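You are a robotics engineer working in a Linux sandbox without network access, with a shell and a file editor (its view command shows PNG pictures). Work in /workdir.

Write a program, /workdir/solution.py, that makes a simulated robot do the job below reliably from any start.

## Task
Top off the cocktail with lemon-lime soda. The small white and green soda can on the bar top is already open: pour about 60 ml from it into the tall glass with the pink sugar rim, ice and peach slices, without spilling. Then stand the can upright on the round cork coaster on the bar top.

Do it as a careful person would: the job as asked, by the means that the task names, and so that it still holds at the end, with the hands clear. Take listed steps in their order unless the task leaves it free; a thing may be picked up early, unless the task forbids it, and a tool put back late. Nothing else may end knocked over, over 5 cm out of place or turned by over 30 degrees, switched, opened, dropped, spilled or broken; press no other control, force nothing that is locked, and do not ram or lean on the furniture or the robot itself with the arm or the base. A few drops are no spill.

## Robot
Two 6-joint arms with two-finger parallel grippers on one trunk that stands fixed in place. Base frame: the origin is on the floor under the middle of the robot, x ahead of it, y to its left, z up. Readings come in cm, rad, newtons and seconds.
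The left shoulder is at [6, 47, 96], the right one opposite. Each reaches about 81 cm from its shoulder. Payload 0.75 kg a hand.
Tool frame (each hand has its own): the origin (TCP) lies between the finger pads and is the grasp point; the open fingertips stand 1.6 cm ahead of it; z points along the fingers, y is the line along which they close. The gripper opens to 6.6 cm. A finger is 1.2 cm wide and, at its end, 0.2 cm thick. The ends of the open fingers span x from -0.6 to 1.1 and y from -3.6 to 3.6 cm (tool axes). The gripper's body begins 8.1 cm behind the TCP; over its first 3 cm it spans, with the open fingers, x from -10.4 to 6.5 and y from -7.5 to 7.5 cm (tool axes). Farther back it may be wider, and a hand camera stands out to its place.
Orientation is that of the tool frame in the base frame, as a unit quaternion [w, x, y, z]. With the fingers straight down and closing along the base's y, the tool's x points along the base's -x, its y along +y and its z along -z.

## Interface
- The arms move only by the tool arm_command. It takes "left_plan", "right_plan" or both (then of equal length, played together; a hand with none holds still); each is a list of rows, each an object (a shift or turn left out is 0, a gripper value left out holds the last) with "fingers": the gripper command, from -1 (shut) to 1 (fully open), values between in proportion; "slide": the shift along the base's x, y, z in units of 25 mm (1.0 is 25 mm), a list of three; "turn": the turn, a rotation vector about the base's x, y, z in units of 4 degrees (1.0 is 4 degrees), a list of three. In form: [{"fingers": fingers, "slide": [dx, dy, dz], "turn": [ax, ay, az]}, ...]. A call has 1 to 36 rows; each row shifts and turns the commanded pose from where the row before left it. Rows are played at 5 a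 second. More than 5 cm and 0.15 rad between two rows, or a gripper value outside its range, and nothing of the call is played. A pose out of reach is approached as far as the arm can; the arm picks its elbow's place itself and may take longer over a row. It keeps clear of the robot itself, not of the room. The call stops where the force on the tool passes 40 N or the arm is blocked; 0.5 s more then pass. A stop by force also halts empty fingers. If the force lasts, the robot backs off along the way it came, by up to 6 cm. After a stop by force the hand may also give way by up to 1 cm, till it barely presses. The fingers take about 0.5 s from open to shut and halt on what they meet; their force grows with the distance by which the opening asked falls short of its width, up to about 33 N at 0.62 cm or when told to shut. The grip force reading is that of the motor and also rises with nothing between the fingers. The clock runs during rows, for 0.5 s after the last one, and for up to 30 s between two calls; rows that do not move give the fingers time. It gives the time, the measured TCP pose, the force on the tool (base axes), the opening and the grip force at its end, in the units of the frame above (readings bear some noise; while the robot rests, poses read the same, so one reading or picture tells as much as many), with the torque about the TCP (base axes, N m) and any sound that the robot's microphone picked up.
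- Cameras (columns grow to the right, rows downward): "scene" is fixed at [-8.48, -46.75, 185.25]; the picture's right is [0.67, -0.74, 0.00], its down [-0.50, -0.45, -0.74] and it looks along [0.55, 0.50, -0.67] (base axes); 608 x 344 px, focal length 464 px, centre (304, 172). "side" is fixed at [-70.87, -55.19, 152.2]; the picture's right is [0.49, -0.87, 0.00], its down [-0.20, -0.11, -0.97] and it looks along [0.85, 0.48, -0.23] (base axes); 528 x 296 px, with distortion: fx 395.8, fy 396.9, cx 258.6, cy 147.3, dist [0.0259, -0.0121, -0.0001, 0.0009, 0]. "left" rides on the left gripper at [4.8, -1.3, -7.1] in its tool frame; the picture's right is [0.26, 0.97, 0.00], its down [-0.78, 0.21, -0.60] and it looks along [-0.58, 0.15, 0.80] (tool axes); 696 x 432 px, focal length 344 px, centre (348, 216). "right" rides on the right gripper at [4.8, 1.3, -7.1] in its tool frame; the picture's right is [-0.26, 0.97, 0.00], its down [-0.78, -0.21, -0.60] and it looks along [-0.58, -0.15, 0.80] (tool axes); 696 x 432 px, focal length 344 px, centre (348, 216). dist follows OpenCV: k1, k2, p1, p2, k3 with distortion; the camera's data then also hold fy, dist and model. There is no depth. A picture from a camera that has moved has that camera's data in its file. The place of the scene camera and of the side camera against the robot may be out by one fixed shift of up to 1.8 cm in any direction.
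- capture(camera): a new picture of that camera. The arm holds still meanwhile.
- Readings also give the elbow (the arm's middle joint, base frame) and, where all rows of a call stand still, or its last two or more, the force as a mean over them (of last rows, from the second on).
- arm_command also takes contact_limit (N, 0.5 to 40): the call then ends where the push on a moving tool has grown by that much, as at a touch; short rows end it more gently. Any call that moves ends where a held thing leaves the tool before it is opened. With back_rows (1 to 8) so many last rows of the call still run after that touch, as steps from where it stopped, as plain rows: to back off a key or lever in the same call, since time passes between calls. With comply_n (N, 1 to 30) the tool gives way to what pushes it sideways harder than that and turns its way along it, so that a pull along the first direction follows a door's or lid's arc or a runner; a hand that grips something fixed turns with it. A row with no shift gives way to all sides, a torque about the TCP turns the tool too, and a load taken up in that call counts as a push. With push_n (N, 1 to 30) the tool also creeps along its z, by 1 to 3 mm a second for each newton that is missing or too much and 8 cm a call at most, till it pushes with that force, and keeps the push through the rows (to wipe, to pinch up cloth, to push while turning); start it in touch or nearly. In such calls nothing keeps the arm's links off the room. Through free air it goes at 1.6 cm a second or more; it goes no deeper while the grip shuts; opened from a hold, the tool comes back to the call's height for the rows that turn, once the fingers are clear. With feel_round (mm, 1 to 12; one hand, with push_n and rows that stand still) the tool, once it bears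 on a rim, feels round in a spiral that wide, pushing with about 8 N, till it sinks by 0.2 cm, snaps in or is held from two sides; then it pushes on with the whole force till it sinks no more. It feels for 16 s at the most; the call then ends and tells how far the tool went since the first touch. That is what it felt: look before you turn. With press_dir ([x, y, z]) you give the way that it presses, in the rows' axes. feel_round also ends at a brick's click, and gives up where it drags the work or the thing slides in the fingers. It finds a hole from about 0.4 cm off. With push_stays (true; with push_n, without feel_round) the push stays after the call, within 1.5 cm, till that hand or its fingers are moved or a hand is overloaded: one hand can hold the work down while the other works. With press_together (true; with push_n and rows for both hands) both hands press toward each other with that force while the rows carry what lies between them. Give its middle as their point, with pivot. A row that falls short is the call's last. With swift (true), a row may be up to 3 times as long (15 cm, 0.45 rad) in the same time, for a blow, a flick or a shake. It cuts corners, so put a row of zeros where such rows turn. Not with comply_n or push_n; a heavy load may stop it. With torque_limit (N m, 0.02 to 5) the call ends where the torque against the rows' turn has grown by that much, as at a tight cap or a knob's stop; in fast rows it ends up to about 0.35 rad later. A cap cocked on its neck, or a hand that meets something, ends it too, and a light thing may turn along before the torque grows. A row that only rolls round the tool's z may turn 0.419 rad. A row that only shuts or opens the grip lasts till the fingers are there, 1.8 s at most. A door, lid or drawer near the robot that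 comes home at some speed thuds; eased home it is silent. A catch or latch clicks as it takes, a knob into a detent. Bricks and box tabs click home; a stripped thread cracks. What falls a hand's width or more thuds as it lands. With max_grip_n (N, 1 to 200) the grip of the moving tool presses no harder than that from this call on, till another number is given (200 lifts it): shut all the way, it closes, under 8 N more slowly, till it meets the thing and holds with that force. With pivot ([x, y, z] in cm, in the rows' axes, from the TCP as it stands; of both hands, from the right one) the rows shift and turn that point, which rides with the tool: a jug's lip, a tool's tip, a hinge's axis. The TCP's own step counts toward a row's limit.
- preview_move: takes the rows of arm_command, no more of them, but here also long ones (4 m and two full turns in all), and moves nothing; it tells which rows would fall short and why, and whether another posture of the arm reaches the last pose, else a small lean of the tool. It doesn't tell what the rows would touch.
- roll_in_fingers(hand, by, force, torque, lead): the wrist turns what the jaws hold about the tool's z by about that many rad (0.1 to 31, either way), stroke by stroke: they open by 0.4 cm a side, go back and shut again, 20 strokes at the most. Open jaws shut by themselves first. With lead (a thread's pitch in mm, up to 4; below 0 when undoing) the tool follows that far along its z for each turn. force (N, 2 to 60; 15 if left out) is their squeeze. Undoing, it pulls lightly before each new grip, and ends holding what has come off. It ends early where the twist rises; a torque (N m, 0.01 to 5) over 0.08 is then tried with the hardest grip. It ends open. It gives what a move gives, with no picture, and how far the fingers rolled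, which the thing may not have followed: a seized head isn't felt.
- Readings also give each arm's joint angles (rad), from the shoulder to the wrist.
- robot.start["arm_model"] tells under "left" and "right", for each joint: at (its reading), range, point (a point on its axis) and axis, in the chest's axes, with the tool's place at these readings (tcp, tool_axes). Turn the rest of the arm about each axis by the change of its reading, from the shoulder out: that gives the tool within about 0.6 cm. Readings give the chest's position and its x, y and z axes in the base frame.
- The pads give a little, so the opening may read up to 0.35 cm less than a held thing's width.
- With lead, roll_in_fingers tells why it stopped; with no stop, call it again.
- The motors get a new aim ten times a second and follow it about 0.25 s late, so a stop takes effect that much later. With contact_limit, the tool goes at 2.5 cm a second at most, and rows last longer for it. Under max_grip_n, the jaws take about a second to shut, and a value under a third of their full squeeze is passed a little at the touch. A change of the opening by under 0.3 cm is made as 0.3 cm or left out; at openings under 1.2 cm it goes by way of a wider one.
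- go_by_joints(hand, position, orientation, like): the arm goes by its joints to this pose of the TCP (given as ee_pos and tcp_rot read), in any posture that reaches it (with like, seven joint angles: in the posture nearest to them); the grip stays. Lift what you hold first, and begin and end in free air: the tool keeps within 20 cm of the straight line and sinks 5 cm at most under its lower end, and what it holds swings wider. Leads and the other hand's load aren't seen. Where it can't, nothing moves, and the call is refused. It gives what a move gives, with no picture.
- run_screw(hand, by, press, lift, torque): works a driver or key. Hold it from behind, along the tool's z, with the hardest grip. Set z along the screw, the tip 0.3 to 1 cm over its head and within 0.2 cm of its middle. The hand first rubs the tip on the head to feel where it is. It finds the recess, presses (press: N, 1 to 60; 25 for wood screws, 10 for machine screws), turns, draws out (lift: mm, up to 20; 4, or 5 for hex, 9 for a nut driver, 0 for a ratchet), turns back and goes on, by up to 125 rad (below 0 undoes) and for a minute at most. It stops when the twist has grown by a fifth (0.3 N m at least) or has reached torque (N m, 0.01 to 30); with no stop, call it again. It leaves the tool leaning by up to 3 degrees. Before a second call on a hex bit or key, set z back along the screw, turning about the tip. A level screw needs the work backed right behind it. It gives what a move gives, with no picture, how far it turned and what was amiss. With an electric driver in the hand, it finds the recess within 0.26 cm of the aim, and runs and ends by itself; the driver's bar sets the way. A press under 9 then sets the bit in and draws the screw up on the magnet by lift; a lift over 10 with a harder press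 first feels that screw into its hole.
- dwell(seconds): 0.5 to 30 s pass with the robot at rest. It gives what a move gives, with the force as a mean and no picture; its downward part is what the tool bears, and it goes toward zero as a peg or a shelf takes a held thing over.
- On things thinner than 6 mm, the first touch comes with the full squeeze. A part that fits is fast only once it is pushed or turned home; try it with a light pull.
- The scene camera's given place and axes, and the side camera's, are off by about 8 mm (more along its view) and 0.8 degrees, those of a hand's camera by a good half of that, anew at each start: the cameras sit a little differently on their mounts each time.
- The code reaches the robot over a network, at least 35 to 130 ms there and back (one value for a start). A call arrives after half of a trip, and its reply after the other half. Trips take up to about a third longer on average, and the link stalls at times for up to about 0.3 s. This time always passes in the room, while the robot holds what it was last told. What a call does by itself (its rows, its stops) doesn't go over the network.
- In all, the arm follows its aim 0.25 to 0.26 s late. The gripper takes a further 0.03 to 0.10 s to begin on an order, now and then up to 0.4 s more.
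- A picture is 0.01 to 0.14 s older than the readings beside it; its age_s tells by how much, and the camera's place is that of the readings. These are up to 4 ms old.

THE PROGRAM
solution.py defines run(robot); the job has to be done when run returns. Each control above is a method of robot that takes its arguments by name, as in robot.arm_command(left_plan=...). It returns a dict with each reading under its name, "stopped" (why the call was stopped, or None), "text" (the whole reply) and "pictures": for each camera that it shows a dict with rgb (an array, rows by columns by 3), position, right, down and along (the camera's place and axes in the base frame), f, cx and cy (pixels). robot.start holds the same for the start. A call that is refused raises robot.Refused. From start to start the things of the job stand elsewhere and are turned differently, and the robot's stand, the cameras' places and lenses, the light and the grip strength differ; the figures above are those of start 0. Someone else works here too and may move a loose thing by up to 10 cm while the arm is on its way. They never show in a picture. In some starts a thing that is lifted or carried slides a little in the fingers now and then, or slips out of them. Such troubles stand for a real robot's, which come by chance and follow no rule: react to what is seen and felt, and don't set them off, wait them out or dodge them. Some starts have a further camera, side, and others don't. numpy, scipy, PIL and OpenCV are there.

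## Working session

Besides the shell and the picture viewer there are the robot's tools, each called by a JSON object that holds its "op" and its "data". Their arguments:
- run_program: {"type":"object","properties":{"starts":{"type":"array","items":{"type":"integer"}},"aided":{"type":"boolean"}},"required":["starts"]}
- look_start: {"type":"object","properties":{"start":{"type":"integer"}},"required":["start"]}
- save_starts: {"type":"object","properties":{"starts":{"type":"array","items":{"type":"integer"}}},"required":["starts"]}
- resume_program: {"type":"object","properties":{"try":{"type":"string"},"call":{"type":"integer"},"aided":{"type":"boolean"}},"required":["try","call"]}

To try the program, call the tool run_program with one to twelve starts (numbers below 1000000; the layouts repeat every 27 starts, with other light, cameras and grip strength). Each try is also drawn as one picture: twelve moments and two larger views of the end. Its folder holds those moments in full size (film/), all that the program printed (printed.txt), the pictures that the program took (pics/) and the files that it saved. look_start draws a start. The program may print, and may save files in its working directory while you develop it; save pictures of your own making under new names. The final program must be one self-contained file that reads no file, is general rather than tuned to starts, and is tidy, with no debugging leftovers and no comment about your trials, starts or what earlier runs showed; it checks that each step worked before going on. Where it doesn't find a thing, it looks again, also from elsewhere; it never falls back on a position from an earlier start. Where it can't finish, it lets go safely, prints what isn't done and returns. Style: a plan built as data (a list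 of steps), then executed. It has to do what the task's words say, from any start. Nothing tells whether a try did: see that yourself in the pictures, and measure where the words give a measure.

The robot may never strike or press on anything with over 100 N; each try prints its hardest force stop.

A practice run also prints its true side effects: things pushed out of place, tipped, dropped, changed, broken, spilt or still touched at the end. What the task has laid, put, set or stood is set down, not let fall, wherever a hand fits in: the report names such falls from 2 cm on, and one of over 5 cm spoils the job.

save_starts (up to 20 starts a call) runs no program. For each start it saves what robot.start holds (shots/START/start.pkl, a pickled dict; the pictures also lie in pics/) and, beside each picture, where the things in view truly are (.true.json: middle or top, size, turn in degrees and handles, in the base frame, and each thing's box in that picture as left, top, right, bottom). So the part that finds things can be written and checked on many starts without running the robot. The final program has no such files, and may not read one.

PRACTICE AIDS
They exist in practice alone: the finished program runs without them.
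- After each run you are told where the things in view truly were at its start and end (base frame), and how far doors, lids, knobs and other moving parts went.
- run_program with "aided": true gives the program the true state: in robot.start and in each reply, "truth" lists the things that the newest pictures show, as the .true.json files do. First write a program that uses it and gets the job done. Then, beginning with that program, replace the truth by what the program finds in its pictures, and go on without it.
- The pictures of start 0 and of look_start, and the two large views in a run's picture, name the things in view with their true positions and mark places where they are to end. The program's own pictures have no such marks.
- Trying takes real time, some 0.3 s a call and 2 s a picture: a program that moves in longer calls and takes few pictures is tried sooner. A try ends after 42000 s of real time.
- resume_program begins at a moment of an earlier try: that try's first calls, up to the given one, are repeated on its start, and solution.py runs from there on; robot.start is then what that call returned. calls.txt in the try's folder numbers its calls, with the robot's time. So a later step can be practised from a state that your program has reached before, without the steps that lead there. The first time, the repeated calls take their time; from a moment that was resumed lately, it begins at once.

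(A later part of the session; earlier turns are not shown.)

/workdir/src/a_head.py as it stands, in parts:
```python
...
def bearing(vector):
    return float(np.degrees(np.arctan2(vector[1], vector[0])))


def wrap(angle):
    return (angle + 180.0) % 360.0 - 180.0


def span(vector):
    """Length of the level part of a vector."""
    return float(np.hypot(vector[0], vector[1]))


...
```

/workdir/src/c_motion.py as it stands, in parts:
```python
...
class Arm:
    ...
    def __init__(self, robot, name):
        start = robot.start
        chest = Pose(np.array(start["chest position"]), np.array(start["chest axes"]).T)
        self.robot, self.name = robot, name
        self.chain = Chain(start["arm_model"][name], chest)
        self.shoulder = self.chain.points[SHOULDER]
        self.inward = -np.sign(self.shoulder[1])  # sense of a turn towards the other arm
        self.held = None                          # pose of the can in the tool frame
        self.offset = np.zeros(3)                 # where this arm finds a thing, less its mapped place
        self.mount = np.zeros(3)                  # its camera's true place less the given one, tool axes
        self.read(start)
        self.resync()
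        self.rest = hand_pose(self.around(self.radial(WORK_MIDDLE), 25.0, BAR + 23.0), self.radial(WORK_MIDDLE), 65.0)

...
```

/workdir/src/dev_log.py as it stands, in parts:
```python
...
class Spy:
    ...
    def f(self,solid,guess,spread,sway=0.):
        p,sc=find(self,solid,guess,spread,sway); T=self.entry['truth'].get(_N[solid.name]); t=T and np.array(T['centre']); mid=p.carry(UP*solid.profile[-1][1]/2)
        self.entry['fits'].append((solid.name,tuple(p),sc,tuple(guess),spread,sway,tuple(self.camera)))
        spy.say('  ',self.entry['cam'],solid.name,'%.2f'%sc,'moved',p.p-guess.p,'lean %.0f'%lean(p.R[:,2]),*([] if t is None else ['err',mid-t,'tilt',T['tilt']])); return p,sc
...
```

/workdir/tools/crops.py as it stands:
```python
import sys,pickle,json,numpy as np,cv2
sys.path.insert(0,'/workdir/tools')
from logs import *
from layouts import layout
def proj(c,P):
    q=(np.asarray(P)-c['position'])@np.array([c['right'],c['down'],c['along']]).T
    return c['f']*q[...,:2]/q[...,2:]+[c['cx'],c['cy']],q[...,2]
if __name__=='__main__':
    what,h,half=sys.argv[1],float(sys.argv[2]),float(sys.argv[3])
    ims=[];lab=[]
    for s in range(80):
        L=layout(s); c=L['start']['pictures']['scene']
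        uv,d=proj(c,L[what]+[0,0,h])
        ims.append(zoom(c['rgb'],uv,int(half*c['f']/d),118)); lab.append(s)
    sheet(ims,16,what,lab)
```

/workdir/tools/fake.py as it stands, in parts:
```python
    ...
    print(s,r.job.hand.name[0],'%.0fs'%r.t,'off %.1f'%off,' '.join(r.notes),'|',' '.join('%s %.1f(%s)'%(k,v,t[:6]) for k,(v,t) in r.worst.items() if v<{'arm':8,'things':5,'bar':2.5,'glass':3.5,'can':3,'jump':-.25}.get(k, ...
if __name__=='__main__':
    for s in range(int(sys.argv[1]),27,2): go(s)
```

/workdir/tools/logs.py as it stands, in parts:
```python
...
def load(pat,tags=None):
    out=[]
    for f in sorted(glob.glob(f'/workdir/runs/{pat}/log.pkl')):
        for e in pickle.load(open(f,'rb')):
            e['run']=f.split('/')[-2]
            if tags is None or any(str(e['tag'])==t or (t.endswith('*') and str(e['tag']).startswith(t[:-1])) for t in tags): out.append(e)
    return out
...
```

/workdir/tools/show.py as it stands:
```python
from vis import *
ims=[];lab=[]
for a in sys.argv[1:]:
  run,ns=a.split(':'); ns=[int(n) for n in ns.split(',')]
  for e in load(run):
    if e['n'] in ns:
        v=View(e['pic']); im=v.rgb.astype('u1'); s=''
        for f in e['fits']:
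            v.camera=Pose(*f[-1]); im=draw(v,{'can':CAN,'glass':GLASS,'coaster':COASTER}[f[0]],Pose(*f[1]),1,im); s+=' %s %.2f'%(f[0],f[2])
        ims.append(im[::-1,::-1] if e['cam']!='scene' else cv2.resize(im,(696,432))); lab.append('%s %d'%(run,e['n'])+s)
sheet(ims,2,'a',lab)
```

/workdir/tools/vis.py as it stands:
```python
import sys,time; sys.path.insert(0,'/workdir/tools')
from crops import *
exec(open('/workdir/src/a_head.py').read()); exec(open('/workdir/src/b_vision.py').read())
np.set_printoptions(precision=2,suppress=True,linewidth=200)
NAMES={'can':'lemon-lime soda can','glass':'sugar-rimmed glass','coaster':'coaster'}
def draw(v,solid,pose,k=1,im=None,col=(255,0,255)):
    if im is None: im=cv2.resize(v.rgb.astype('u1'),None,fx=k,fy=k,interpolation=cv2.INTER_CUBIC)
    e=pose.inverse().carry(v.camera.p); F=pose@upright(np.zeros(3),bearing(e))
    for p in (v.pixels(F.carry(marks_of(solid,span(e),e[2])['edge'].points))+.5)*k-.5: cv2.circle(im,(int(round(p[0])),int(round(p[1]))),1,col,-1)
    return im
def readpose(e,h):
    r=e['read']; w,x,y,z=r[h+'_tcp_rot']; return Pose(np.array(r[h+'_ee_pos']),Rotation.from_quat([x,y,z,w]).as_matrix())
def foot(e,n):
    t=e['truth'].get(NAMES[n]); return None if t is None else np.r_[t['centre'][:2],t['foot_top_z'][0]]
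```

```bash
cd /workdir; grep -v "scene \|> appr\|FAILED pour\|FAILED line_up" runs/022_start7/dev.txt | cut -c1-140 | sed -n 20,215p
```

```text
24    grip -1 5.36 [ 0.03 -0.02 -0.04]
31    touch sank 1.6 lag 0.17 -> 1.21 [7.6, 12.7, 18.6]
31 > let_go
32    grip 1 6.58 [-0.06  0.03  0.18]
34 > read_lid
37    right can 1.15 moved [ 0.79  0.95 -0.38] lean 3 err [-0.62 -0.1  -0.42] tilt 0
37    mouth 123 lead 0.23 117.0
37 > turn_can -25.6
37 > grasp 26.2 48.0
40    mount [ 0.01  0.01 -0.02] 0.77
40    right can 1.28 moved [ 1.09 -1.03 -0.18] lean 3 err [ 0.51 -1.11 -0.6 ] tilt 0
43    right can 1.35 moved [0.2  0.22 0.26] lean 2 err [ 0.59 -0.92 -0.33] tilt 0
46    right can 1.32 moved [ 0.03 -0.01  0.07] lean 2 err [ 0.59 -0.92 -0.26] tilt 0
49    grip -1 5.28 [ 0.04  0.   -0.12]
58    touch sank 2.4 lag 0.21 -> 0.96 [4.4, 7.1, 12.9]
58 > let_go
59    grip 1 6.56 [-0.04 -0.05  0.37]
61 > read_lid
64    right can 1.15 moved [-0.    0.04  0.04] lean 3 err [-0.51 -0.1  -0.38] tilt 0
64    mouth 93 lead 0.28 92.0
64 > grasp 8.3 30.0
67    mount [-0.    0.02  0.  ] 0.77
67    right can 1.24 moved [ 1.26 -1.58 -0.13] lean 2 err [ 0.7  -1.61 -0.5 ] tilt 0
69    right can 1.28 moved [0.55 0.03 0.42] lean 1 err [ 1.07 -1.62 -0.08] tilt 0
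72    right can 1.25 moved [0.08 0.09 0.07] lean 1 err [ 1.11 -1.54 -0.  ] tilt 0
75    grip -1 5.2 [-0.03  0.01 -0.05]
76 > pour
76 > line_up
78   CALL stopped in row 4 (right hand): the held thing left the tool; the commanded pose is now the measured one ['stopped in row 4 (right 
78   FAILED approach_glass the can slipped out of the fingers
78 > recover
78 > let_go
79    grip 1 6.6 [ 0.   -0.04  0.01]
81 > take_can
81 > read_lid
84    right can 1.18 moved [-0.03  0.04 -0.37] lean 3 err [-0.46 -0.11 -0.75] tilt 0
84    mouth 93 lead 0.22 93.0
84 > grasp 10.8 30.0
88    mount [ 0.04 -0.01 -0.01] 0.77
88    right can 1.30 moved [ 1.3  -1.56  0.26] lean 2 err [ 0.69 -1.62 -0.49] tilt 0
91    right can 1.31 moved [ 0.6  -0.03  0.48] lean 1 err [ 1.11 -1.68  0.  ] tilt 0
94    right can 1.21 moved [0.07 0.07 0.07] lean 1 err [ 1.14 -1.63  0.07] tilt 0
97    grip -1 5.16 [ 0.06 -0.    0.05]
98 > pour
98 > line_up
103    left glass 1.17 moved [-1.13 -1.31  0.36] lean 2 err [-0.7  -1.3   1.57] tilt 0
105    left glass 1.18 moved [ 0.    0.03 -0.06] lean 2 err [-0.67 -1.27  1.51] tilt 0
105    left can 0.92 moved [ 0.08 -2.   -0.34] lean 6 err [ 0.03 -4.3   1.04] tilt 3
105    WATCH tilt 0 seen 2.9 true err [-1.14  0.36 -0.4 ] -> [-1.59  3.23 -0.23] grip 5.5/1.3 lag [-0.13 -0.1   0.53]
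110    left glass 1.25 moved [ 0.32  0.65 -0.66] lean 2 err [-0.39 -0.8   0.91] tilt 0
110    left glass 1.25 moved [-0.01  0.   -0.  ] lean 2 err [-0.41 -0.78  0.91] tilt 0
113    left glass 1.24 moved [-0.03  0.08  0.04] lean 3 err [-0.51 -0.72  0.95] tilt 0
113    left can 0.93 moved [-0.81  2.32 -0.37] lean 10 err [-0.44 -2.26  0.51] tilt 13
113    WATCH tilt 14 seen 2.3 true err [-1.58  3.34 -0.22] -> [-0.43  1.92 -0.17] grip 5.3/1.3 lag [-0.19 -0.2   0.09]
116    left glass 1.22 moved [-0.02  0.02  0.01] lean 2 err [-0.45 -0.72  0.92] tilt 0
116    left can 0.92 moved [ 0.14  0.99 -0.34] lean 9 err [-0.42 -2.14  0.43] tilt 14
116    WATCH tilt 14 seen 0.4 true err [-0.49  1.82 -0.09] -> [-0.35  1.57 -0.09] grip 5.2/1.3 lag [-0.34 -0.06 -0.04]
119    left glass 1.23 moved [-0.03  0.05  0.01] lean 3 err [-0.54 -0.68  0.92] tilt 0
119    left can 0.93 moved [ 0.09  1.13 -0.18] lean 18 err [-0.77 -1.6   0.69] tilt 21
119    WATCH tilt 22 seen 0.9 true err [-0.34  1.57 -0.09] -> [-0.06  1.09 -0.13] grip 5.0/1.3 lag [-0.06 -0.15 -0.05]
122    left glass 1.21 moved [-0.05  0.01 -0.01] lean 2 err [-0.44 -0.77  0.9 ] tilt 0
122    left can 0.96 moved [ 1.71 -1.58  0.1 ] lean 21 err [ 0.69 -3.76  0.98] tilt 25
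122    WATCH tilt 26 seen 2.3 true err [-0.15  1.01 -0.04] -> [-0.79  1.97 -0.22] grip 5.2/1.4 lag [-0.07 -0.18  0.11]
125    left glass 1.23 moved [ 0.07 -0.11 -0.09] lean 2 err [-0.4  -0.81  0.82] tilt 0
125    left can 0.94 moved [ 1.12 -0.82  0.06] lean 24 err [ 0.66 -3.81  1.14] tilt 25
125    WATCH tilt 26 seen 1.0 true err [-0.78  2.03 -0.32] -> [-1.05  2.42 -0.35] grip 5.3/1.4 lag [ 0.06 -0.11  0.4 ]
125    LEVEL None best 5.90 (0.31, next 0.26)
128    left glass 1.24 moved [-0.02  0.01 -0.03] lean 2 err [-0.45 -0.76  0.88] tilt 0
128    left can 0.94 moved [ 1.37 -1.39 -0.02] lean 24 err [ 1.47 -5.04  1.17] tilt 28
128    WATCH tilt 29 seen 2.3 true err [-1.07  2.4  -0.3 ] -> [-1.75  3.33 -0.47] grip 5.5/1.4 lag [ 0.02 -0.08  0.04]
131    left glass 1.23 moved [ 0.03 -0.05 -0.07] lean 2 err [-0.42 -0.8   0.84] tilt 0
131    left can 0.92 moved [ 0.5  -0.25 -0.25] lean 24 err [ 1.28 -4.75  1.17] tilt 28
131    WATCH tilt 29 seen 0.9 true err [-1.69  3.26 -0.52] -> [-1.99  3.62 -0.58] grip 5.6/1.3 lag [ 0.13 -0.03  0.27]
131    LEVEL None best 5.65 (0.29, next 0.26)
134    left glass 1.23 moved [-0.07  0.04  0.02] lean 3 err [-0.57 -0.67  0.93] tilt 0
134    left can 0.93 moved [-0.83  1.76 -0.49] lean 28 err [ 0.22 -3.1   0.89] tilt 32
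134    WATCH tilt 32 seen 1.6 true err [-2.04  3.64 -0.48] -> [-1.59  2.97 -0.45] grip 5.4/1.4 lag [-0.04 -0.07  0.03]
137    left glass 1.25 moved [-0.07  0.07  0.04] lean 2 err [-0.52 -0.71  0.95] tilt 0
137    left can 0.94 moved [-0.32  1.12 -0.5 ] lean 27 err [ 0.16 -3.09  0.93] tilt 32
137    WATCH tilt 32 seen 0.8 true err [-1.55  2.91 -0.49] -> [-1.28  2.62 -0.51] grip 5.2/1.3 lag [-0.13  0.06  0.04]
137    LEVEL None best 5.95 (0.26, next 0.25)
140    left glass 1.22 moved [-0.03  0.03  0.01] lean 2 err [-0.48 -0.74  0.92] tilt 0
140    left can 0.93 moved [-0.15  0.95 -0.5 ] lean 32 err [ 0.04 -2.83  0.92] tilt 35
140    WATCH tilt 36 seen 0.8 true err [-1.3   2.62 -0.54] -> [-1.07  2.3  -0.47] grip 5.1/1.3 lag [-0.05  0.11  0.2 ]
140    LEVEL None best 5.65 (0.29, next 0.22)
143    left glass 1.24 moved [-0.06  0.04  0.03] lean 2 err [-0.5  -0.72  0.94] tilt 0
143    left can 0.91 moved [-0.23  1.08 -0.4 ] lean 37 err [-0.39 -2.28  0.9 ] tilt 38
143    WATCH tilt 40 seen 1.4 true err [-1.11  2.33 -0.49] -> [-0.69  1.82 -0.36] grip 4.9/1.3 lag [-0.02  0.15  0.25]
146    left glass 1.23 moved [-0.07  0.07  0.06] lean 2 err [-0.42 -0.81  0.97] tilt 0
146    left can 0.94 moved [ 0.15  0.73 -0.19] lean 37 err [-0.48 -2.07  0.84] tilt 39
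146    WATCH tilt 40 seen 0.9 true err [-0.65  1.8  -0.24] -> [-0.4   1.44 -0.2 ] grip 4.8/1.3 lag [-0.18  0.08 -0.01]
146    LEVEL None best 5.90 (0.30, next 0.24)
149    left glass 1.24 moved [-0.06  0.02  0.02] lean 2 err [-0.48 -0.71  0.93] tilt 0
149    left can 0.95 moved [-0.27  1.42 -0.28] lean 40 err [-1.16 -1.04  0.7 ] tilt 42
149    WATCH tilt 43 seen 1.8 true err [-0.48  1.43 -0.17] -> [ 0.07  0.75 -0.13] grip 4.4/1.4 lag [-0.02 -0.03 -0.01]
152    left glass 1.25 moved [-0.07  0.05  0.06] lean 2 err [-0.53 -0.7   0.97] tilt 0
152    left can 0.94 moved [ 0.28  0.69 -0.24] lean 41 err [-1.16 -0.99  0.68] tilt 42
152    WATCH tilt 43 seen 0.9 true err [ 0.08  0.68 -0.13] -> [ 0.35  0.34 -0.07] grip 4.3/1.4 lag [-0.19  0.12 -0.05]
152    LEVEL None best 5.60 (0.33, next 0.25)
155    left glass 1.27 moved [0.   0.02 0.02] lean 2 err [-0.42 -0.82  0.93] tilt 0
155    left can 0.93 moved [ 0.19  0.62 -0.17] lean 45 err [-1.33 -0.68  0.58] tilt 45
155    WATCH tilt 46 seen 0.8 true err [ 0.34  0.36 -0.02] -> [0.47 0.01 0.1 ] grip 4.1/1.4 lag [-0.02  0.25 -0.11]
155    LEVEL None best 5.95 (0.32, next 0.24)
158    left glass 1.26 moved [0.02 0.01 0.01] lean 3 err [-0.46 -0.76  0.92] tilt 0
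158    left can 0.94 moved [ 1.35 -1.75  0.36] lean 48 err [-0.13 -2.68  1.  ] tilt 49
158    WATCH tilt 50 seen 2.3 true err [ 0.54 -0.05  0.12] -> [-0.16  0.82 -0.05] grip 4.6/1.3 lag [-0.    0.16  0.1 ]
161    left glass 1.23 moved [-0.01  0.   -0.02] lean 2 err [-0.49 -0.71  0.89] tilt 0
161    left can 0.95 moved [ 0.28 -0.3   0.05] lean 46 err [-0.46 -2.25  0.85] tilt 49
161    WATCH tilt 50 seen 0.6 true err [-0.27  0.85  0.1 ] -> [-0.38  1.08 -0.1 ] grip 4.6/1.5 lag [0.1  0.15 0.04]
161    LEVEL None best 5.65 (0.28, next 0.23)
164    left glass 1.24 moved [-0.07  0.09  0.06] lean 2 err [-0.43 -0.8   0.97] tilt 0
164    left can 0.92 moved [ 0.37 -0.49  0.01] lean 52 err [-0.19 -2.53  0.93] tilt 52
164    WATCH tilt 54 seen 0.7 true err [-0.34  1.1  -0.22] -> [-0.6   1.32 -0.15] grip 4.8/1.4 lag [-0.02 -0.03  0.34]
164    LEVEL None best 5.60 (0.36, next 0.25)
167    left glass 1.25 moved [-0.04  0.06  0.04] lean 2 err [-0.51 -0.72  0.95] tilt 0
167    left can 0.95 moved [-0.53  0.98 -0.15] lean 55 err [-0.97 -1.29  0.71] tilt 56
167    WATCH tilt 57 seen 1.3 true err [-0.66  1.29 -0.1 ] -> [-0.27  0.79 -0.05] grip 4.5/1.5 lag [0.01 0.02 0.29]
170    left glass 1.25 moved [-0.01  0.01  0.01] lean 2 err [-0.41 -0.77  0.93] tilt 0
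170    left can 0.95 moved [-0.12  0.49 -0.03] lean 56 err [-0.97 -1.18  0.65] tilt 56
170    WATCH tilt 57 seen 0.7 true err [-0.25  0.71  0.07] -> [-0.06  0.44  0.09] grip 4.3/1.5 lag [-0.1   0.2   0.01]
170    LEVEL None best 13.80 (0.33, next 0.30)
173    left glass 1.25 moved [-0.09  0.03  0.01] lean 2 err [-0.48 -0.73  0.92] tilt 0
173    left can 0.92 moved [-0.15  0.31 -0.03] lean 58 err [-1.07 -1.17  0.65] tilt 59
173    WATCH tilt 60 seen 0.3 true err [-0.03  0.44  0.15] -> [0.02 0.32 0.08] grip 4.1/1.5 lag [ 0.08  0.19 -0.12]
173    LEVEL None best 5.60 (0.36, next 0.23)
176    left glass 1.23 moved [-0.   -0.02 -0.03] lean 2 err [-0.43 -0.78  0.88] tilt 0
176    left can 0.94 moved [0.03 0.09 0.05] lean 62 err [-1.06 -1.26  0.63] tilt 63
176    WATCH tilt 64 seen 0.4 true err [-0.06  0.36  0.21] -> [0.09 0.31 0.14] grip 4.1/1.6 lag [ 0.11  0.03 -0.03]
176    LEVEL 7.1 best 7.10 (0.70, next 0.30)
179    left glass 1.25 moved [ 0.01  0.   -0.02] lean 2 err [-0.41 -0.77  0.89] tilt 0
179    left can 0.86 moved [0.12 0.05 0.1 ] lean 66 err [-1.17 -1.16  0.61] tilt 67
179    WATCH tilt 68 seen 0.3 true err [0.1  0.25 0.23] -> [0.24 0.19 0.2 ] grip 4.0/1.6 lag [ 0.15 -0.02  0.01]
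179    LEVEL 8.95 best 8.95 (0.74, next 0.32)
182    left glass 1.27 moved [ 0.02 -0.02 -0.03] lean 2 err [-0.45 -0.75  0.88] tilt 0
182    left can 0.69 moved [-0.06  0.09  0.07] lean 69 err [-1.15 -1.14  0.61] tilt 70
182    WATCH tilt 71 seen 0.3 true err [0.27 0.21 0.21] -> [0.12 0.19 0.19] grip 4.0/1.6 lag [ 0.16 -0.06 -0.01]
182    LEVEL 10.25 best 10.25 (0.70, next 0.33)
185    left glass 1.30 moved [-0.03 -0.01 -0.02] lean 2 err [-0.46 -0.75  0.89] tilt 0
185    left can 0.57 moved [-0.26  0.17 -0.05] lean 72 err [-1.42 -1.03  0.52] tilt 73
185 > recover
187 > pour
187 > line_up
192    left glass 1.25 moved [-0.52 -0.84  1.14] lean 1 err [-0.46 -1.71  2.06] tilt 0
194    left glass 1.23 moved [-0.11  0.05 -0.01] lean 1 err [-0.62 -1.61  2.05] tilt 0
194    left can 1.01 moved [ 0.05  1.19 -0.31] lean 4 err [-1.04 -2.1   1.75] tilt 3
194    WATCH tilt 0 seen 1.3 true err [ 0.45  1.16 -0.24] -> [0.98 0.05 0.11] grip 4.3/1.2 lag [-0.17 -0.05  0.57]
198    left glass 1.29 moved [ 0.29  0.52 -0.41] lean 1 err [-0.37 -1.13  1.65] tilt 0
198    left glass 1.29 moved [-0.04  0.03 -0.01] lean 1 err [-0.39 -1.12  1.64] tilt 0
201    left glass 1.28 moved [0.03 0.02 0.  ] lean 1 err [-0.31 -1.12  1.65] tilt 0
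201    left can 0.89 moved [ 1.23 -0.35  0.28] lean 10 err [-0.36 -1.87  1.42] tilt 14
201    WATCH tilt 14 seen 1.3 true err [ 0.96 -0.01  0.3 ] -> [ 0.16  0.51 -0.02] grip 4.2/1.2 lag [-0.21 -0.19  0.07]
204    left glass 1.28 moved [-0.01  0.05  0.04] lean 1 err [-0.47 -1.06  1.68] tilt 0
204    left can 0.89 moved [ 0.67 -0.02  0.01] lean 12 err [-0.1  -2.    1.55] tilt 14
204    WATCH tilt 14 seen 0.5 true err [ 0.14  0.56 -0.11] -> [-0.22  0.65 -0.14] grip 4.2/1.3 lag [-0.1  -0.23  0.58]
207    left glass 1.28 moved [-0.02  0.07 -0.01] lean 2 err [-0.54 -1.04  1.63] tilt 0
207    left can 0.90 moved [-0.18  0.32 -0.03] lean 20 err [-0.7  -1.59  1.44] tilt 22
207    WATCH tilt 22 seen 0.5 true err [-0.13  0.47  0.03] -> [0.13 0.34 0.01] grip 4.1/1.1 lag [-0.04 -0.14  0.03]
210    left glass 1.28 moved [-0.02  0.07 -0.01] lean 1 err [-0.53 -1.03  1.63] tilt 0
210    left can 0.91 moved [ 0.72 -0.37  0.12] lean 21 err [ 0.11 -2.27  1.61] tilt 25
210    WATCH tilt 26 seen 1.1 true err [0.1 0.3 0.1] -> [-0.28  0.67 -0.1 ] grip 4.1/1.2 lag [-0.08 -0.17 -0.03]
210    LEVEL None best 11.40 (0.34, next 0.29)
213    left glass 1.31 moved [-0.02  0.07  0.03] lean 1 err [-0.5  -1.06  1.67] tilt 0
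213    left can 0.86 moved [-0.91  0.71 -0.22] lean 26 err [-0.94 -1.27  1.44] tilt 28
213    WATCH tilt 29 seen 0.8 true err [-0.33  0.52 -0.12] -> [-0.04  0.22 -0.07] grip 4.0/1.2 lag [-0.03 -0.09 -0.04]
213    LEVEL None best 11.45 (0.37, next 0.26)
216    left glass 1.28 moved [-0.05  0.05  0.05] lean 1 err [-0.57 -1.04  1.69] tilt 0
216    left can 0.93 moved [ 0.69 -0.66  0.14] lean 29 err [ 0.15 -2.42  1.72] tilt 32
216    WATCH tilt 32 seen 1.1 true err [-0.01  0.24 -0.01] -> [-0.33  0.66 -0.18] grip 4.1/1.2 lag [-0.04 -0.17  0.15]
216    LEVEL None best 11.45 (0.38, next 0.26)
219    left glass 1.26 moved [0.   0.02 0.01] lean 1 err [-0.49 -1.09  1.65] tilt 0
219    left can 0.90 moved [ 1.42 -1.27  0.18] lean 31 err [ 1.4  -3.43  1.93] tilt 35
219    WATCH tilt 36 seen 2.3 true err [-0.42  0.55 -0.1 ] -> [-1.22  1.35 -0.39] grip 4.3/1.3 lag [ 0.05 -0.02  0.25]
222    left glass 1.28 moved [-0.05  0.08  0.02] lean 2 err [-0.58 -1.05  1.66] tilt 0
222    left can 0.91 moved [ 0.49 -0.34 -0.16] lean 31 err [ 1.25 -3.37  1.92] tilt 35
222    WATCH tilt 36 seen 1.0 true err [-1.17  1.4  -0.43] -> [-1.53  1.75 -0.56] grip 4.4/1.2 lag [ 0.22 -0.07  0.58]
222    LEVEL None best 11.40 (0.37, next 0.29)
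225    left glass 1.28 moved [-0.11  0.08  0.02] lean 2 err [-0.63 -1.03  1.66] tilt 0
225    left can 0.88 moved [-1.2   1.21 -0.26] lean 37 err [-0.3  -1.97  1.58] tilt 39
225    WATCH tilt 40 seen 1.9 true err [-1.59  1.74 -0.34] -> [-0.83  1.16 -0.2 ] grip 4.1/1.3 lag [ 0.01 -0.07  0.39]
228    left glass 1.27 moved [-0.01  0.04  0.02] lean 2 err [-0.6  -1.06  1.66] tilt 0
228    left can 0.89 moved [ 0.52 -0.34 -0.07] lean 36 err [ 0.81 -2.97  1.84] tilt 39
228    WATCH tilt 40 seen 0.9 true err [-0.71  1.09 -0.31] -> [-1.08  1.37 -0.41] grip 4.2/1.2 lag [-0.17 -0.03  0.06]
228    LEVEL None best 11.45 (0.37, next 0.27)
231    left glass 1.29 moved [-0.06  0.09  0.02] lean 2 err [-0.61 -1.01  1.66] tilt 0
231    left can 0.94 moved [-0.96  0.91 -0.36] lean 40 err [-0.4  -1.91  1.64] tilt 42
231    WATCH tilt 43 seen 1.4 true err [-1.17  1.33 -0.44] -> [-0.61  0.94 -0.34] grip 4.0/1.3 lag [ 0.18 -0.03  0.27]
234    left glass 1.28 moved [-0.02  0.07 -0.  ] lean 2 err [-0.54 -1.04  1.64] tilt 0
234    left can 0.94 moved [-0.24  0.43 -0.09] lean 40 err [-0.38 -1.97  1.68] tilt 43
234    WATCH tilt 43 seen 0.6 true err [-0.54  0.9  -0.21] -> [-0.27  0.76 -0.24] grip 3.9/1.2 lag [-0.15  0.19  0.03]
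234    LEVEL None best 11.45 (0.34, next 0.31)
237    left glass 1.26 moved [-0.06  0.1   0.05] lean 2 err [-0.57 -1.02  1.69] tilt 0
237    left can 0.94 moved [-0.61  0.76 -0.13] lean 44 err [-0.93 -1.39  1.56] tilt 46
237    WATCH tilt 46 seen 1.1 true err [-0.33  0.72 -0.19] -> [ 0.09  0.36 -0.13] grip 3.7/1.3 lag [-0.06 -0.01  0.17]
237    LEVEL None best 11.45 (0.42, next 0.33)
240    left glass 1.29 moved [-0.01  0.04 -0.04] lean 1 err [-0.44 -1.05  1.6 ] tilt 0
240    left can 0.92 moved [ 0.38 -0.48  0.23] lean 50 err [-0.06 -2.11  1.72] tilt 49
```

```bash
cd /workdir && grep -n "CALL\|FAILED\|> stand\|> recover\|touch\|coaster\|> grasp\|grip -1" runs/022_start7/dev.txt | grep -v "scene\|FAILED pour\|FAILED line" | cut -d: -f2- | cut -c1-130 | sed -n 14,70p; grep LEVEL runs/022_start7/dev.txt | tail -24 | cut -c1-60 | paste - - ; cd tools; python show.py 022_start7:105,128,155,185; python - <<'EOF'
from vis import *
for e in load('022_start7'):
    t=e['truth'].get(NAMES['can'])
    if t and e['n'] in (21,37,46,64,72,77,84,94,99,103,105): print(e['n'],e['cam'],t['centre'],t['tilt'],t['yaw'],e['read']['right_ee_pos'],e['read']['right_grip_width'],e['read']['right_grasp_force'])
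EOF
```

```text
84 > grasp 10.8 30.0
97    grip -1 5.16 [ 0.06 -0.    0.05]
185 > recover
264 > recover
357 > stand_on_coaster
360    left coaster 0.95 moved [ 0.23  0.22 -0.95] lean 4 err [-0.    0.17  0.33] tilt 0
365    left coaster 0.91 moved [0.07 0.01 0.04] lean 4 err [0.07 0.18 0.38] tilt 0
371    left coaster 0.58 moved [0.01 0.14 0.03] lean 3 err [0.01 0.32 0.36] tilt 0
374   CALL stopped in row 1 (right hand): the force on the tool passed its limit at 40 N (the readings are from after the stop); t
374   FAILED stand_on_coaster the right arm was stopped: stopped in row 1 (right hand): the force on the tool passed its limit at 
374 > recover
374   FAILED recover the right arm cannot reach where it has to go
374 > stand_on_coaster
375   CALL None ['stops so far: 1, the hardest at 40 N']
376   CALL None ['stops so far: 1, the hardest at 40 N']
378    left coaster 0.59 moved [-0.15 -0.65 -0.  ] lean 5 err [0.06 0.02 0.33] tilt 0
379   CALL None ['stops so far: 1, the hardest at 40 N']
380   CALL None ['stops so far: 1, the hardest at 40 N']
382    left coaster 0.61 moved [-0.14 -0.62 -0.05] lean 6 err [0.05 0.06 0.28] tilt 0
383   CALL stopped in row 4 (right hand): the force on the tool passed its limit at 40 N (the readings are from after the stop); t
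383   FAILED stand_on_coaster the right arm was stopped: stopped in row 4 (right hand): the force on the tool passed its limit at 
383 > recover
383   FAILED recover the right arm cannot reach where it has to go
383 > stand_on_coaster
384   CALL None ['stops so far: 2, the hardest at 40 N']
385   CALL None ['stops so far: 2, the hardest at 40 N']
386   CALL None ['stops so far: 2, the hardest at 40 N']
388    left coaster 0.59 moved [ 0.13  0.36 -0.06] lean 4 err [0.06 0.11 0.22] tilt 0
389   CALL None ['stops so far: 2, the hardest at 40 N']
391    left coaster 0.59 moved [ 0.29  0.17 -0.27] lean 4 err [0.25 0.01 0.02] tilt 0
392   CALL None ['stops so far: 2, the hardest at 40 N']
393   CALL None ['stops so far: 2, the hardest at 40 N']
395    left coaster 0.62 moved [ 0.21  0.41 -0.04] lean 6 err [0.13 0.15 0.24] tilt 0
396   CALL None ['stops so far: 2, the hardest at 40 N']
397   CALL None ['stops so far: 2, the hardest at 40 N']
398   CALL None ['stops so far: 2, the hardest at 40 N']
399   CALL None ['stops so far: 2, the hardest at 40 N']
400   CALL None ['stops so far: 2, the hardest at 40 N']
401    left coaster 0.63 moved [ 0.15 -0.14 -0.02] lean 6 err [0.28 0.02 0.21] tilt 0
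402   CALL None ['stops so far: 2, the hardest at 40 N']
403   CALL None ['stops so far: 2, the hardest at 40 N']
404   CALL None ['stops so far: 2, the hardest at 40 N']
405   CALL None ['stops so far: 2, the hardest at 40 N']
406   CALL None ['stops so far: 2, the hardest at 40 N']
407    left coaster 0.51 moved [ 1.38 -0.59 -0.99] lean 6 err [ 1.51 -0.53 -0.75] tilt 0
407   FAILED stand_on_coaster the coaster is not where it was
407 > recover
407   FAILED recover the right arm cannot reach where it has to go
407 > stand_on_coaster
408   CALL None ['stops so far: 2, the hardest at 40 N']
409   CALL None ['stops so far: 2, the hardest at 40 N']
410   CALL None ['stops so far: 2, the hardest at 40 N']
412    left coaster 0.51 moved [-0.68  0.29  0.33] lean 3 err [-0.24  0.65  0.57] tilt 0
413   CALL None ['stops so far: 2, the hardest at 40 N']
415    left coaster 0.54 moved [-0.45 -0.24  0.08] lean 3 err [0.   0.14 0.32] tilt 0
416   CALL None ['stops so far: 2, the hardest at 40 N']
417   CALL None ['stops so far: 2, the hardest at 40 N']
237    LEVEL None best 11.45 (0.42, next 0.33)	240    LEVEL None best 11.40 (0.35, next 0.29)
243    LEVEL None best 11.45 (0.36, next 0.30)	246    LEVEL None best 4.50 (0.33, next 0.32)
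252    LEVEL None best 11.45 (0.39, next 0.32)	255    LEVEL None best 11.45 (0.42, next 0.28)
258    LEVEL None best 11.45 (0.34, next 0.31)	261    LEVEL None best 11.45 (0.39, next 0.33)
286    LEVEL None best 11.60 (0.33, next 0.31)	292    LEVEL None best 11.60 (0.41, next 0.28)
298    LEVEL None best 11.50 (0.44, next 0.27)	304    LEVEL None best 11.60 (0.40, next 0.32)
307    LEVEL None best 11.60 (0.41, next 0.26)	310    LEVEL None best 11.65 (0.38, next 0.29)
313    LEVEL None best 11.55 (0.40, next 0.37)	319    LEVEL None best 11.60 (0.35, next 0.33)
325    LEVEL None best 11.55 (0.39, next 0.33)	328    LEVEL None best 11.60 (0.41, next 0.34)
337    LEVEL None best 4.55 (0.39, next 0.37)	343    LEVEL None best 11.60 (0.41, next 0.38)
349    LEVEL None best 11.60 (0.38, next 0.37)	352    LEVEL None best 11.60 (0.41, next 0.34)
355    LEVEL 11.75 best 11.75 (0.68, next 0.38)	357    LEVEL 11.75 best 11.75 (0.69, next 0.35)
21 right [43.1, -13.2, 99.4] 0 -158.0 [41.71, -16.63, 100.08] 6.6 0.2
37 scene [43.4, -12.3, 99.4] 0 117.0 [34.91, -18.25, 112.8] 6.58 0.0
46 right [43.4, -12.3, 99.4] 0 117.0 [40.8, -14.85, 99.45] 6.58 0.2
64 scene [43.5, -12.2, 99.4] 0 92.0 [35.41, -18.25, 112.7] 6.56 0.0
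72 right [43.5, -12.2, 99.4] 0 92.0 [41.09, -14.47, 99.55] 6.56 0.0
77 scene [43.5, -12.7, 104.8] 1 90.0 [44.82, -13.94, 104.85] 5.2 33.2
84 scene [46.8, -12.2, 99.4] 0 93.0 [34.23, -17.61, 113.46] 6.6 0.1
94 right [46.8, -12.2, 99.4] 0 93.0 [44.44, -14.67, 99.74] 6.6 0.0
99 scene [46.8, -12.8, 105.4] 1 91.0 [48.21, -14.06, 105.66] 5.16 32.6
103 scene [50.4, -34.8, 124.3] 3 74.0 [51.48, -35.5, 124.28] 5.12 31.4
105 left [50.4, -34.8, 124.3] 3 74.0 [51.46, -35.53, 124.28] 5.12 31.0
```

View /workdir/view/a.png

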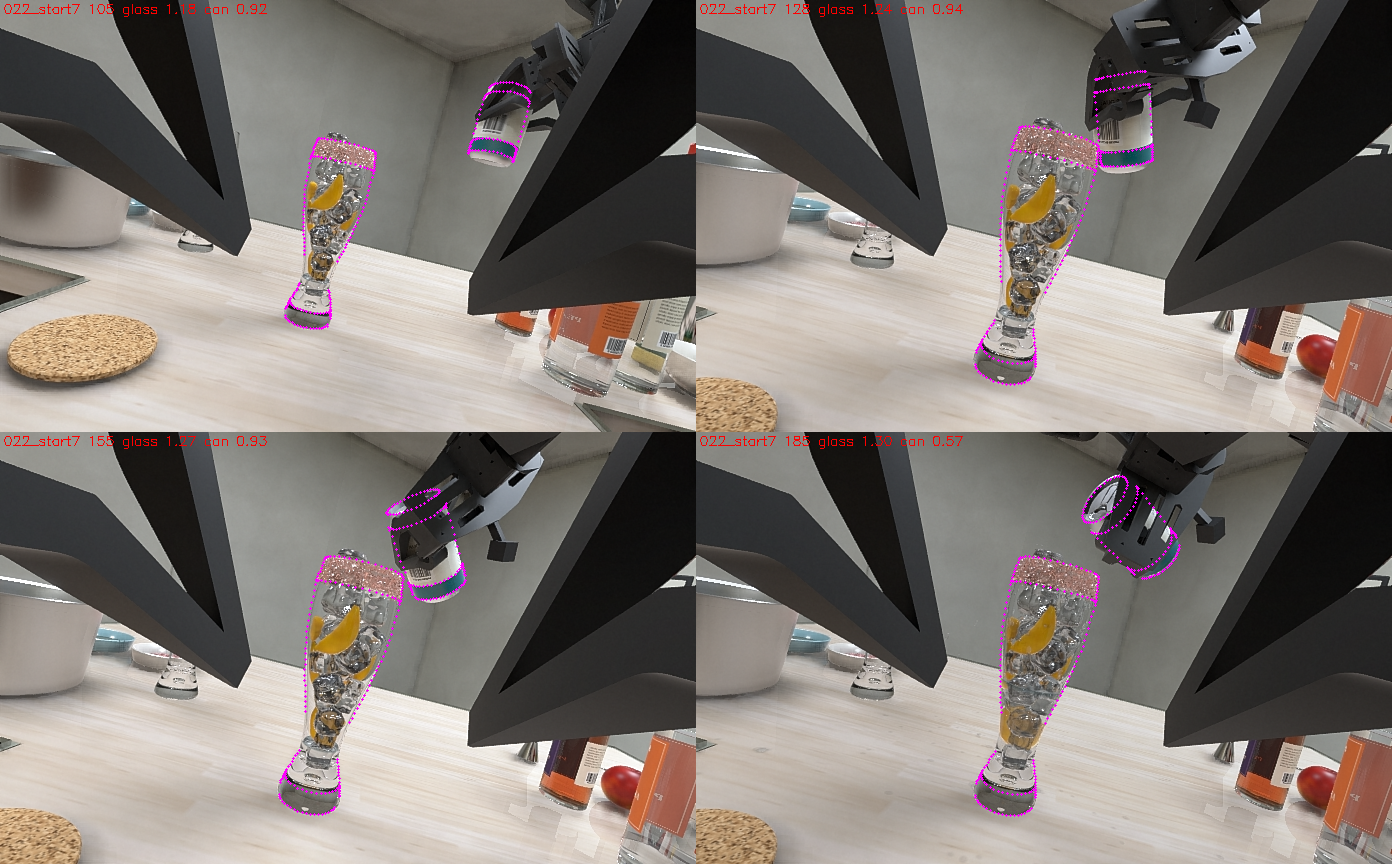

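```bash
cd /workdir && grep "WATCH\|LEVEL [0-9]" runs/022_start8/dev.txt | cut -c1-110; grep -A3 "left can" runs/022_start7/dev.txt | grep -A1 "^3[67]. " | grep "can\|WATCH" | head; cd tools; python - <<'EOF'
from vis import *
for run,h,ns in(('022_start7','right',range(355,383)),('022_start8','left',range(30,118,4))):
  for e in load(run):
    if e['n'] in ns and e['cam']!='scene': r=e['read']; print(e['n'],e['tag'],r[h+'_ee_pos'],r[h+'_contact_force'],r[h+'_joint angles'][3], (e['truth'].get(NAMES['can']) or {}).get('centre'))
import glob
for r in sorted(glob.glob('/workdir/runs/*/log.pkl')):
    run=r.split('/')[-2]; L=load(run)
    print(run,len(L),sum(1 for e in L if e['cam'] in('left','right') and any(f[0]=='can' and f[1][0][2]>110 for f in e.get('fits',[]))),sorted({e['tag'][:2] for e in L}))
EOF
```

```text
31    WATCH tilt 0 seen 1.7 true err [ 1.26 -1.02 -0.13] -> [0.69 0.5  0.5 ] grip 5.8/1.0 lag [-0.05 -0.05 -0.
38    WATCH tilt 14 seen 0.4 true err [0.45 0.36 0.66] -> [0.5  0.45 0.37] grip 5.5/0.9 lag [-0.09  0.11 -0.59
41    WATCH tilt 22 seen 0.3 true err [0.45 0.55 0.46] -> [0.64 0.56 0.38] grip 5.4/0.8 lag [-0.08  0.04 -0.7 
44    WATCH tilt 26 seen 0.3 true err [0.64 0.53 0.33] -> [0.79 0.59 0.34] grip 5.4/0.9 lag [-0.07 -0.02 -0.66
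47    WATCH tilt 29 seen 0.4 true err [0.86 0.54 0.33] -> [1.05 0.58 0.28] grip 5.3/0.8 lag [-0.07 -0.04 -0.68
50    WATCH tilt 32 seen 2.5 true err [1.01 0.63 0.36] -> [ 0.16 -0.23  0.15] grip 5.6/0.8 lag [ 0.   -0.06 -0
53    WATCH tilt 32 seen 0.4 true err [ 0.11 -0.12  0.  ] -> [-0.01 -0.27  0.  ] grip 5.7/1.0 lag [ 0.01 -0.11
56    WATCH tilt 36 seen 1.2 true err [ 0.03 -0.32  0.11] -> [-0.4  -0.67 -0.07] grip 5.8/0.9 lag [-0.13 -0.07
59    WATCH tilt 40 seen 2.6 true err [-0.46 -0.78 -0.04] -> [0.52 0.06 0.12] grip 5.3/0.8 lag [-0.06  0.04 -0
62    WATCH tilt 40 seen 0.3 true err [0.57 0.12 0.05] -> [0.69 0.19 0.07] grip 5.3/0.9 lag [-0.09 -0.27 -0.59
62    LEVEL 6.3 best 6.30 (0.73, next 0.27)
65    WATCH tilt 43 seen 0.4 true err [ 0.66  0.2  -0.03] -> [0.6  0.2  0.15] grip 5.4/1.0 lag [ 0.01 -0.07 -0
65    LEVEL 6.6 best 6.60 (0.78, next 0.27)
68    WATCH tilt 46 seen 0.2 true err [0.58 0.17 0.33] -> [0.64 0.24 0.32] grip 5.4/0.8 lag [-0.02 -0.04 -0.65
68    LEVEL 7.45 best 7.45 (0.69, next 0.28)
71    WATCH tilt 50 seen 0.2 true err [0.7  0.27 0.19] -> [0.78 0.3  0.2 ] grip 5.3/0.9 lag [-0.06 -0.04 -0.56
71    LEVEL 8.4 best 8.40 (0.84, next 0.34)
74    WATCH tilt 54 seen 1.0 true err [0.74 0.31 0.35] -> [ 0.39 -0.01  0.16] grip 5.5/0.8 lag [ 0.   -0.04 -0
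74    LEVEL 9.1 best 9.10 (0.79, next 0.30)
77    WATCH tilt 57 seen 0.6 true err [0.43 0.07 0.14] -> [0.61 0.27 0.26] grip 5.4/0.9 lag [ 0.42 -0.25 -1.86
77    LEVEL 9.85 best 9.85 (0.69, next 0.34)
80    WATCH tilt 60 seen 0.5 true err [0.62 0.23 0.27] -> [0.78 0.4  0.28] grip 5.2/0.8 lag [ 0.12 -0.03 -0.93
80    LEVEL 10.85 best 10.85 (0.59, next 0.30)
83    WATCH tilt 63 seen 0.3 true err [0.82 0.37 0.24] -> [0.77 0.42 0.36] grip 5.2/0.8 lag [ 0.01 -0.04 -0.56
83    LEVEL 11.2 best 11.20 (0.80, next 0.32)
86    WATCH tilt 64 seen 0.4 true err [0.73 0.44 0.34] -> [0.87 0.52 0.42] grip 5.2/0.9 lag [ 0.11  0.   -0.76
86    LEVEL 11.5 best 11.50 (0.85, next 0.32)
89    WATCH tilt 65 seen 0.1 true err [0.79 0.47 0.51] -> [0.75 0.45 0.48] grip 5.2/0.8 lag [-0.05 -0.02 -0.57
89    LEVEL 11.75 best 11.75 (0.77, next 0.32)
91    LEVEL 11.8 best 11.80 (0.77, next 0.30)
97    WATCH tilt 0 seen 1.2 true err [0.17 0.61 0.53] -> [-0.31 -0.42  0.1 ] grip 4.8/0.7 lag [-0.03  0.05  0.
101    WATCH tilt 0 seen 0.3 true err [-0.27 -0.46  0.17] -> [-0.23 -0.32 -0.04] grip 4.6/0.7 lag [-0.12 -0.03
104    WATCH tilt 0 seen 0.1 true err [-0.19 -0.22  0.01] -> [-0.27 -0.15 -0.04] grip 4.5/0.7 lag [-0.11  0.03
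365    left can 0.93 moved [-0.1   2.16 -1.99] lean 8 err [ 0.02 -0.56  0.02] tilt 4
365    WATCH tilt 0 seen 2.9 true err [-1.27  2.58 -1.96] -> [-1.04  0.42  0.03] grip 6.2/2.0 lag [ 0.08 -0.17 -0.19]
371    left can 0.90 moved [-0.27  0.01 -0.04] lean 5 err [ 0.13 -0.42  0.25] tilt 3
371    WATCH tilt 0 seen 0.3 true err [-1.07  0.39 -0.04] -> [-0.8   0.38 -0.01] grip 6.2/2.0 lag [ 0.19  0.18 -2.03]
355 pour [63.23, -29.03, 122.12] [-10.6, -9.2, -4.6] 0.84 [61.9, -28.6, 122.8]
357 pour [56.47, -32.91, 117.36] [18.3, 8.7, 7.7] 1.546 [54.9, -32.2, 117.0]
359 stand_on_coaster [56.43, -32.97, 117.3] [13.3, 6.8, 4.2] 1.55 [54.9, -32.2, 116.9]
365 stand_on_coaster [59.69, -0.12, 105.64] [-16.6, -17.6, -10.6] 0.667 [57.8, 0.5, 105.3]
371 stand_on_coaster [62.43, 0.24, 101.79] [-24.8, -24.7, -6.8] 0.463 [60.5, 0.8, 101.4]
377 stand_on_coaster [62.66, 0.28, 101.53] [-9.0, -10.6, -2.7] 0.478 [60.8, 0.8, 101.2]
381 stand_on_coaster [62.66, 0.29, 101.53] [-7.5, -8.9, -1.2] 0.476 [60.8, 0.9, 101.2]
34 line_up [59.12, 32.63, 119.46] [0.2, -1.3, 4.3] 1.365 [59.0, 32.8, 118.5]
38 line_up [62.6, 30.46, 120.33] [-16.0, 8.0, -12.6] 1.08 [62.5, 30.8, 119.5]
50 pour [65.76, 27.18, 121.51] [-21.5, 13.3, -14.4] 0.621 [65.7, 27.7, 120.8]
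62 pour [65.29, 26.71, 121.26] [-20.6, 11.3, -14.9] 0.679 [65.2, 27.3, 120.6]
74 pour [65.61, 27.42, 121.57] [-21.2, 13.4, -13.1] 0.663 [65.5, 28.1, 121.1]
86 pour [65.65, 27.55, 121.9] [5.7, -3.2, 4.9] 0.691 [65.6, 28.3, 121.5]Traceback (most recent call last):
  File "<stdin>", line 8, in <module>
TypeError: 'int' object is not subscriptable
```

```bash
cd /workdir/tools && cat logs.py | head -30; cat > t_held.py <<'EOF'
from vis import *
import glob,pickle
def cases():
    out=[]
    for r in sorted(glob.glob('/workdir/runs/01[3-9]*/log.pkl')+glob.glob('/workdir/runs/02*/log.pkl')):
        run=r.split('/')[-2]
        if run.startswith('021'): continue
        for e in load(run):
            if not isinstance(e,dict) or e['cam'] not in('left','right'): continue
            h='left' if e['cam']=='right' else 'right'; T=e['truth']
            if not(4.8<e['read'][h+'_grip_width']<6 and NAMES['can'] in T and NAMES['glass'] in T and T[NAMES['can']]['centre'][2]>112): continue
            out.append((run,e,h))
    return out
if __name__=='__main__':
    from collections import defaultdict
    D=defaultdict(list)
    for run,e,h in cases():
        t=readpose(e,h); c=np.array(e['pic']['position']); D[run].append((e['truth'][NAMES['can']]['tilt'],abs(wrap(bearing(t.R[:,2])-bearing(t.p-c))),span(t.p-c)))
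    for k,v in D.items(): v=np.array(v); print(k,len(v),v.min(0),v.max(0))
EOF
python t_held.py
```

```text
import pickle,glob,numpy as np,cv2
def load(pat,tags=None):
    out=[]
    for f in sorted(glob.glob(f'/workdir/runs/{pat}/log.pkl')):
        for e in pickle.load(open(f,'rb')):
            e['run']=f.split('/')[-2]
            if tags is None or any(str(e['tag'])==t or (t.endswith('*') and str(e['tag']).startswith(t[:-1])) for t in tags): out.append(e)
    return out
def sheet(ims,cols,out,labels=None):
    ims=[np.ascontiguousarray(i) for i in ims]
    if labels:
        for i,l in zip(ims,labels): cv2.putText(i,str(l),(3,13),0,0.45,(255,0,0),1)
    ims+= [ims[0]*0]*(-len(ims)%cols)
    cv2.imwrite(f'/workdir/view/{out}.png',np.vstack([np.hstack(ims[i:i+cols]) for i in range(0,len(ims),cols)])[:,:,::-1])
def zoom(im,c,half,size):
    return cv2.resize(cv2.getRectSubPix(np.ascontiguousarray(im),(2*half,2*half),(float(c[0]),float(c[1]))),(size,size),interpolation=cv2.INTER_CUBIC)
013_start17 20 [ 4.   36.48 36.45] [66.   74.52 42.91]
013_start3 20 [ 1.   35.39 37.83] [69.   76.53 45.5 ]
013_start8 20 [ 2.   31.93 37.16] [68.   67.22 45.02]
014_start17 10 [ 4.   37.9  37.68] [66.   73.95 42.31]
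015_start17 10 [ 4.   36.38 35.37] [66.   74.01 42.29]
016_start17 10 [ 4.   37.15 38.25] [66.   73.73 42.27]
017_start1 23 [ 4.   26.98 41.39] [68.   71.97 61.82]
017_start7 8 [ 3.   56.66 40.47] [22.   79.36 46.48]
019_start1 6 [ 4.   30.27 38.79] [59.   70.01 43.9 ]
020_start17 8 [ 4.   37.68 37.41] [64.   74.32 43.09]
022_start7 84 [ 2.   10.54 33.39] [74.   78.35 52.33]
022_start8 23 [ 2.   14.08 39.96] [64.   69.96 49.67]
```

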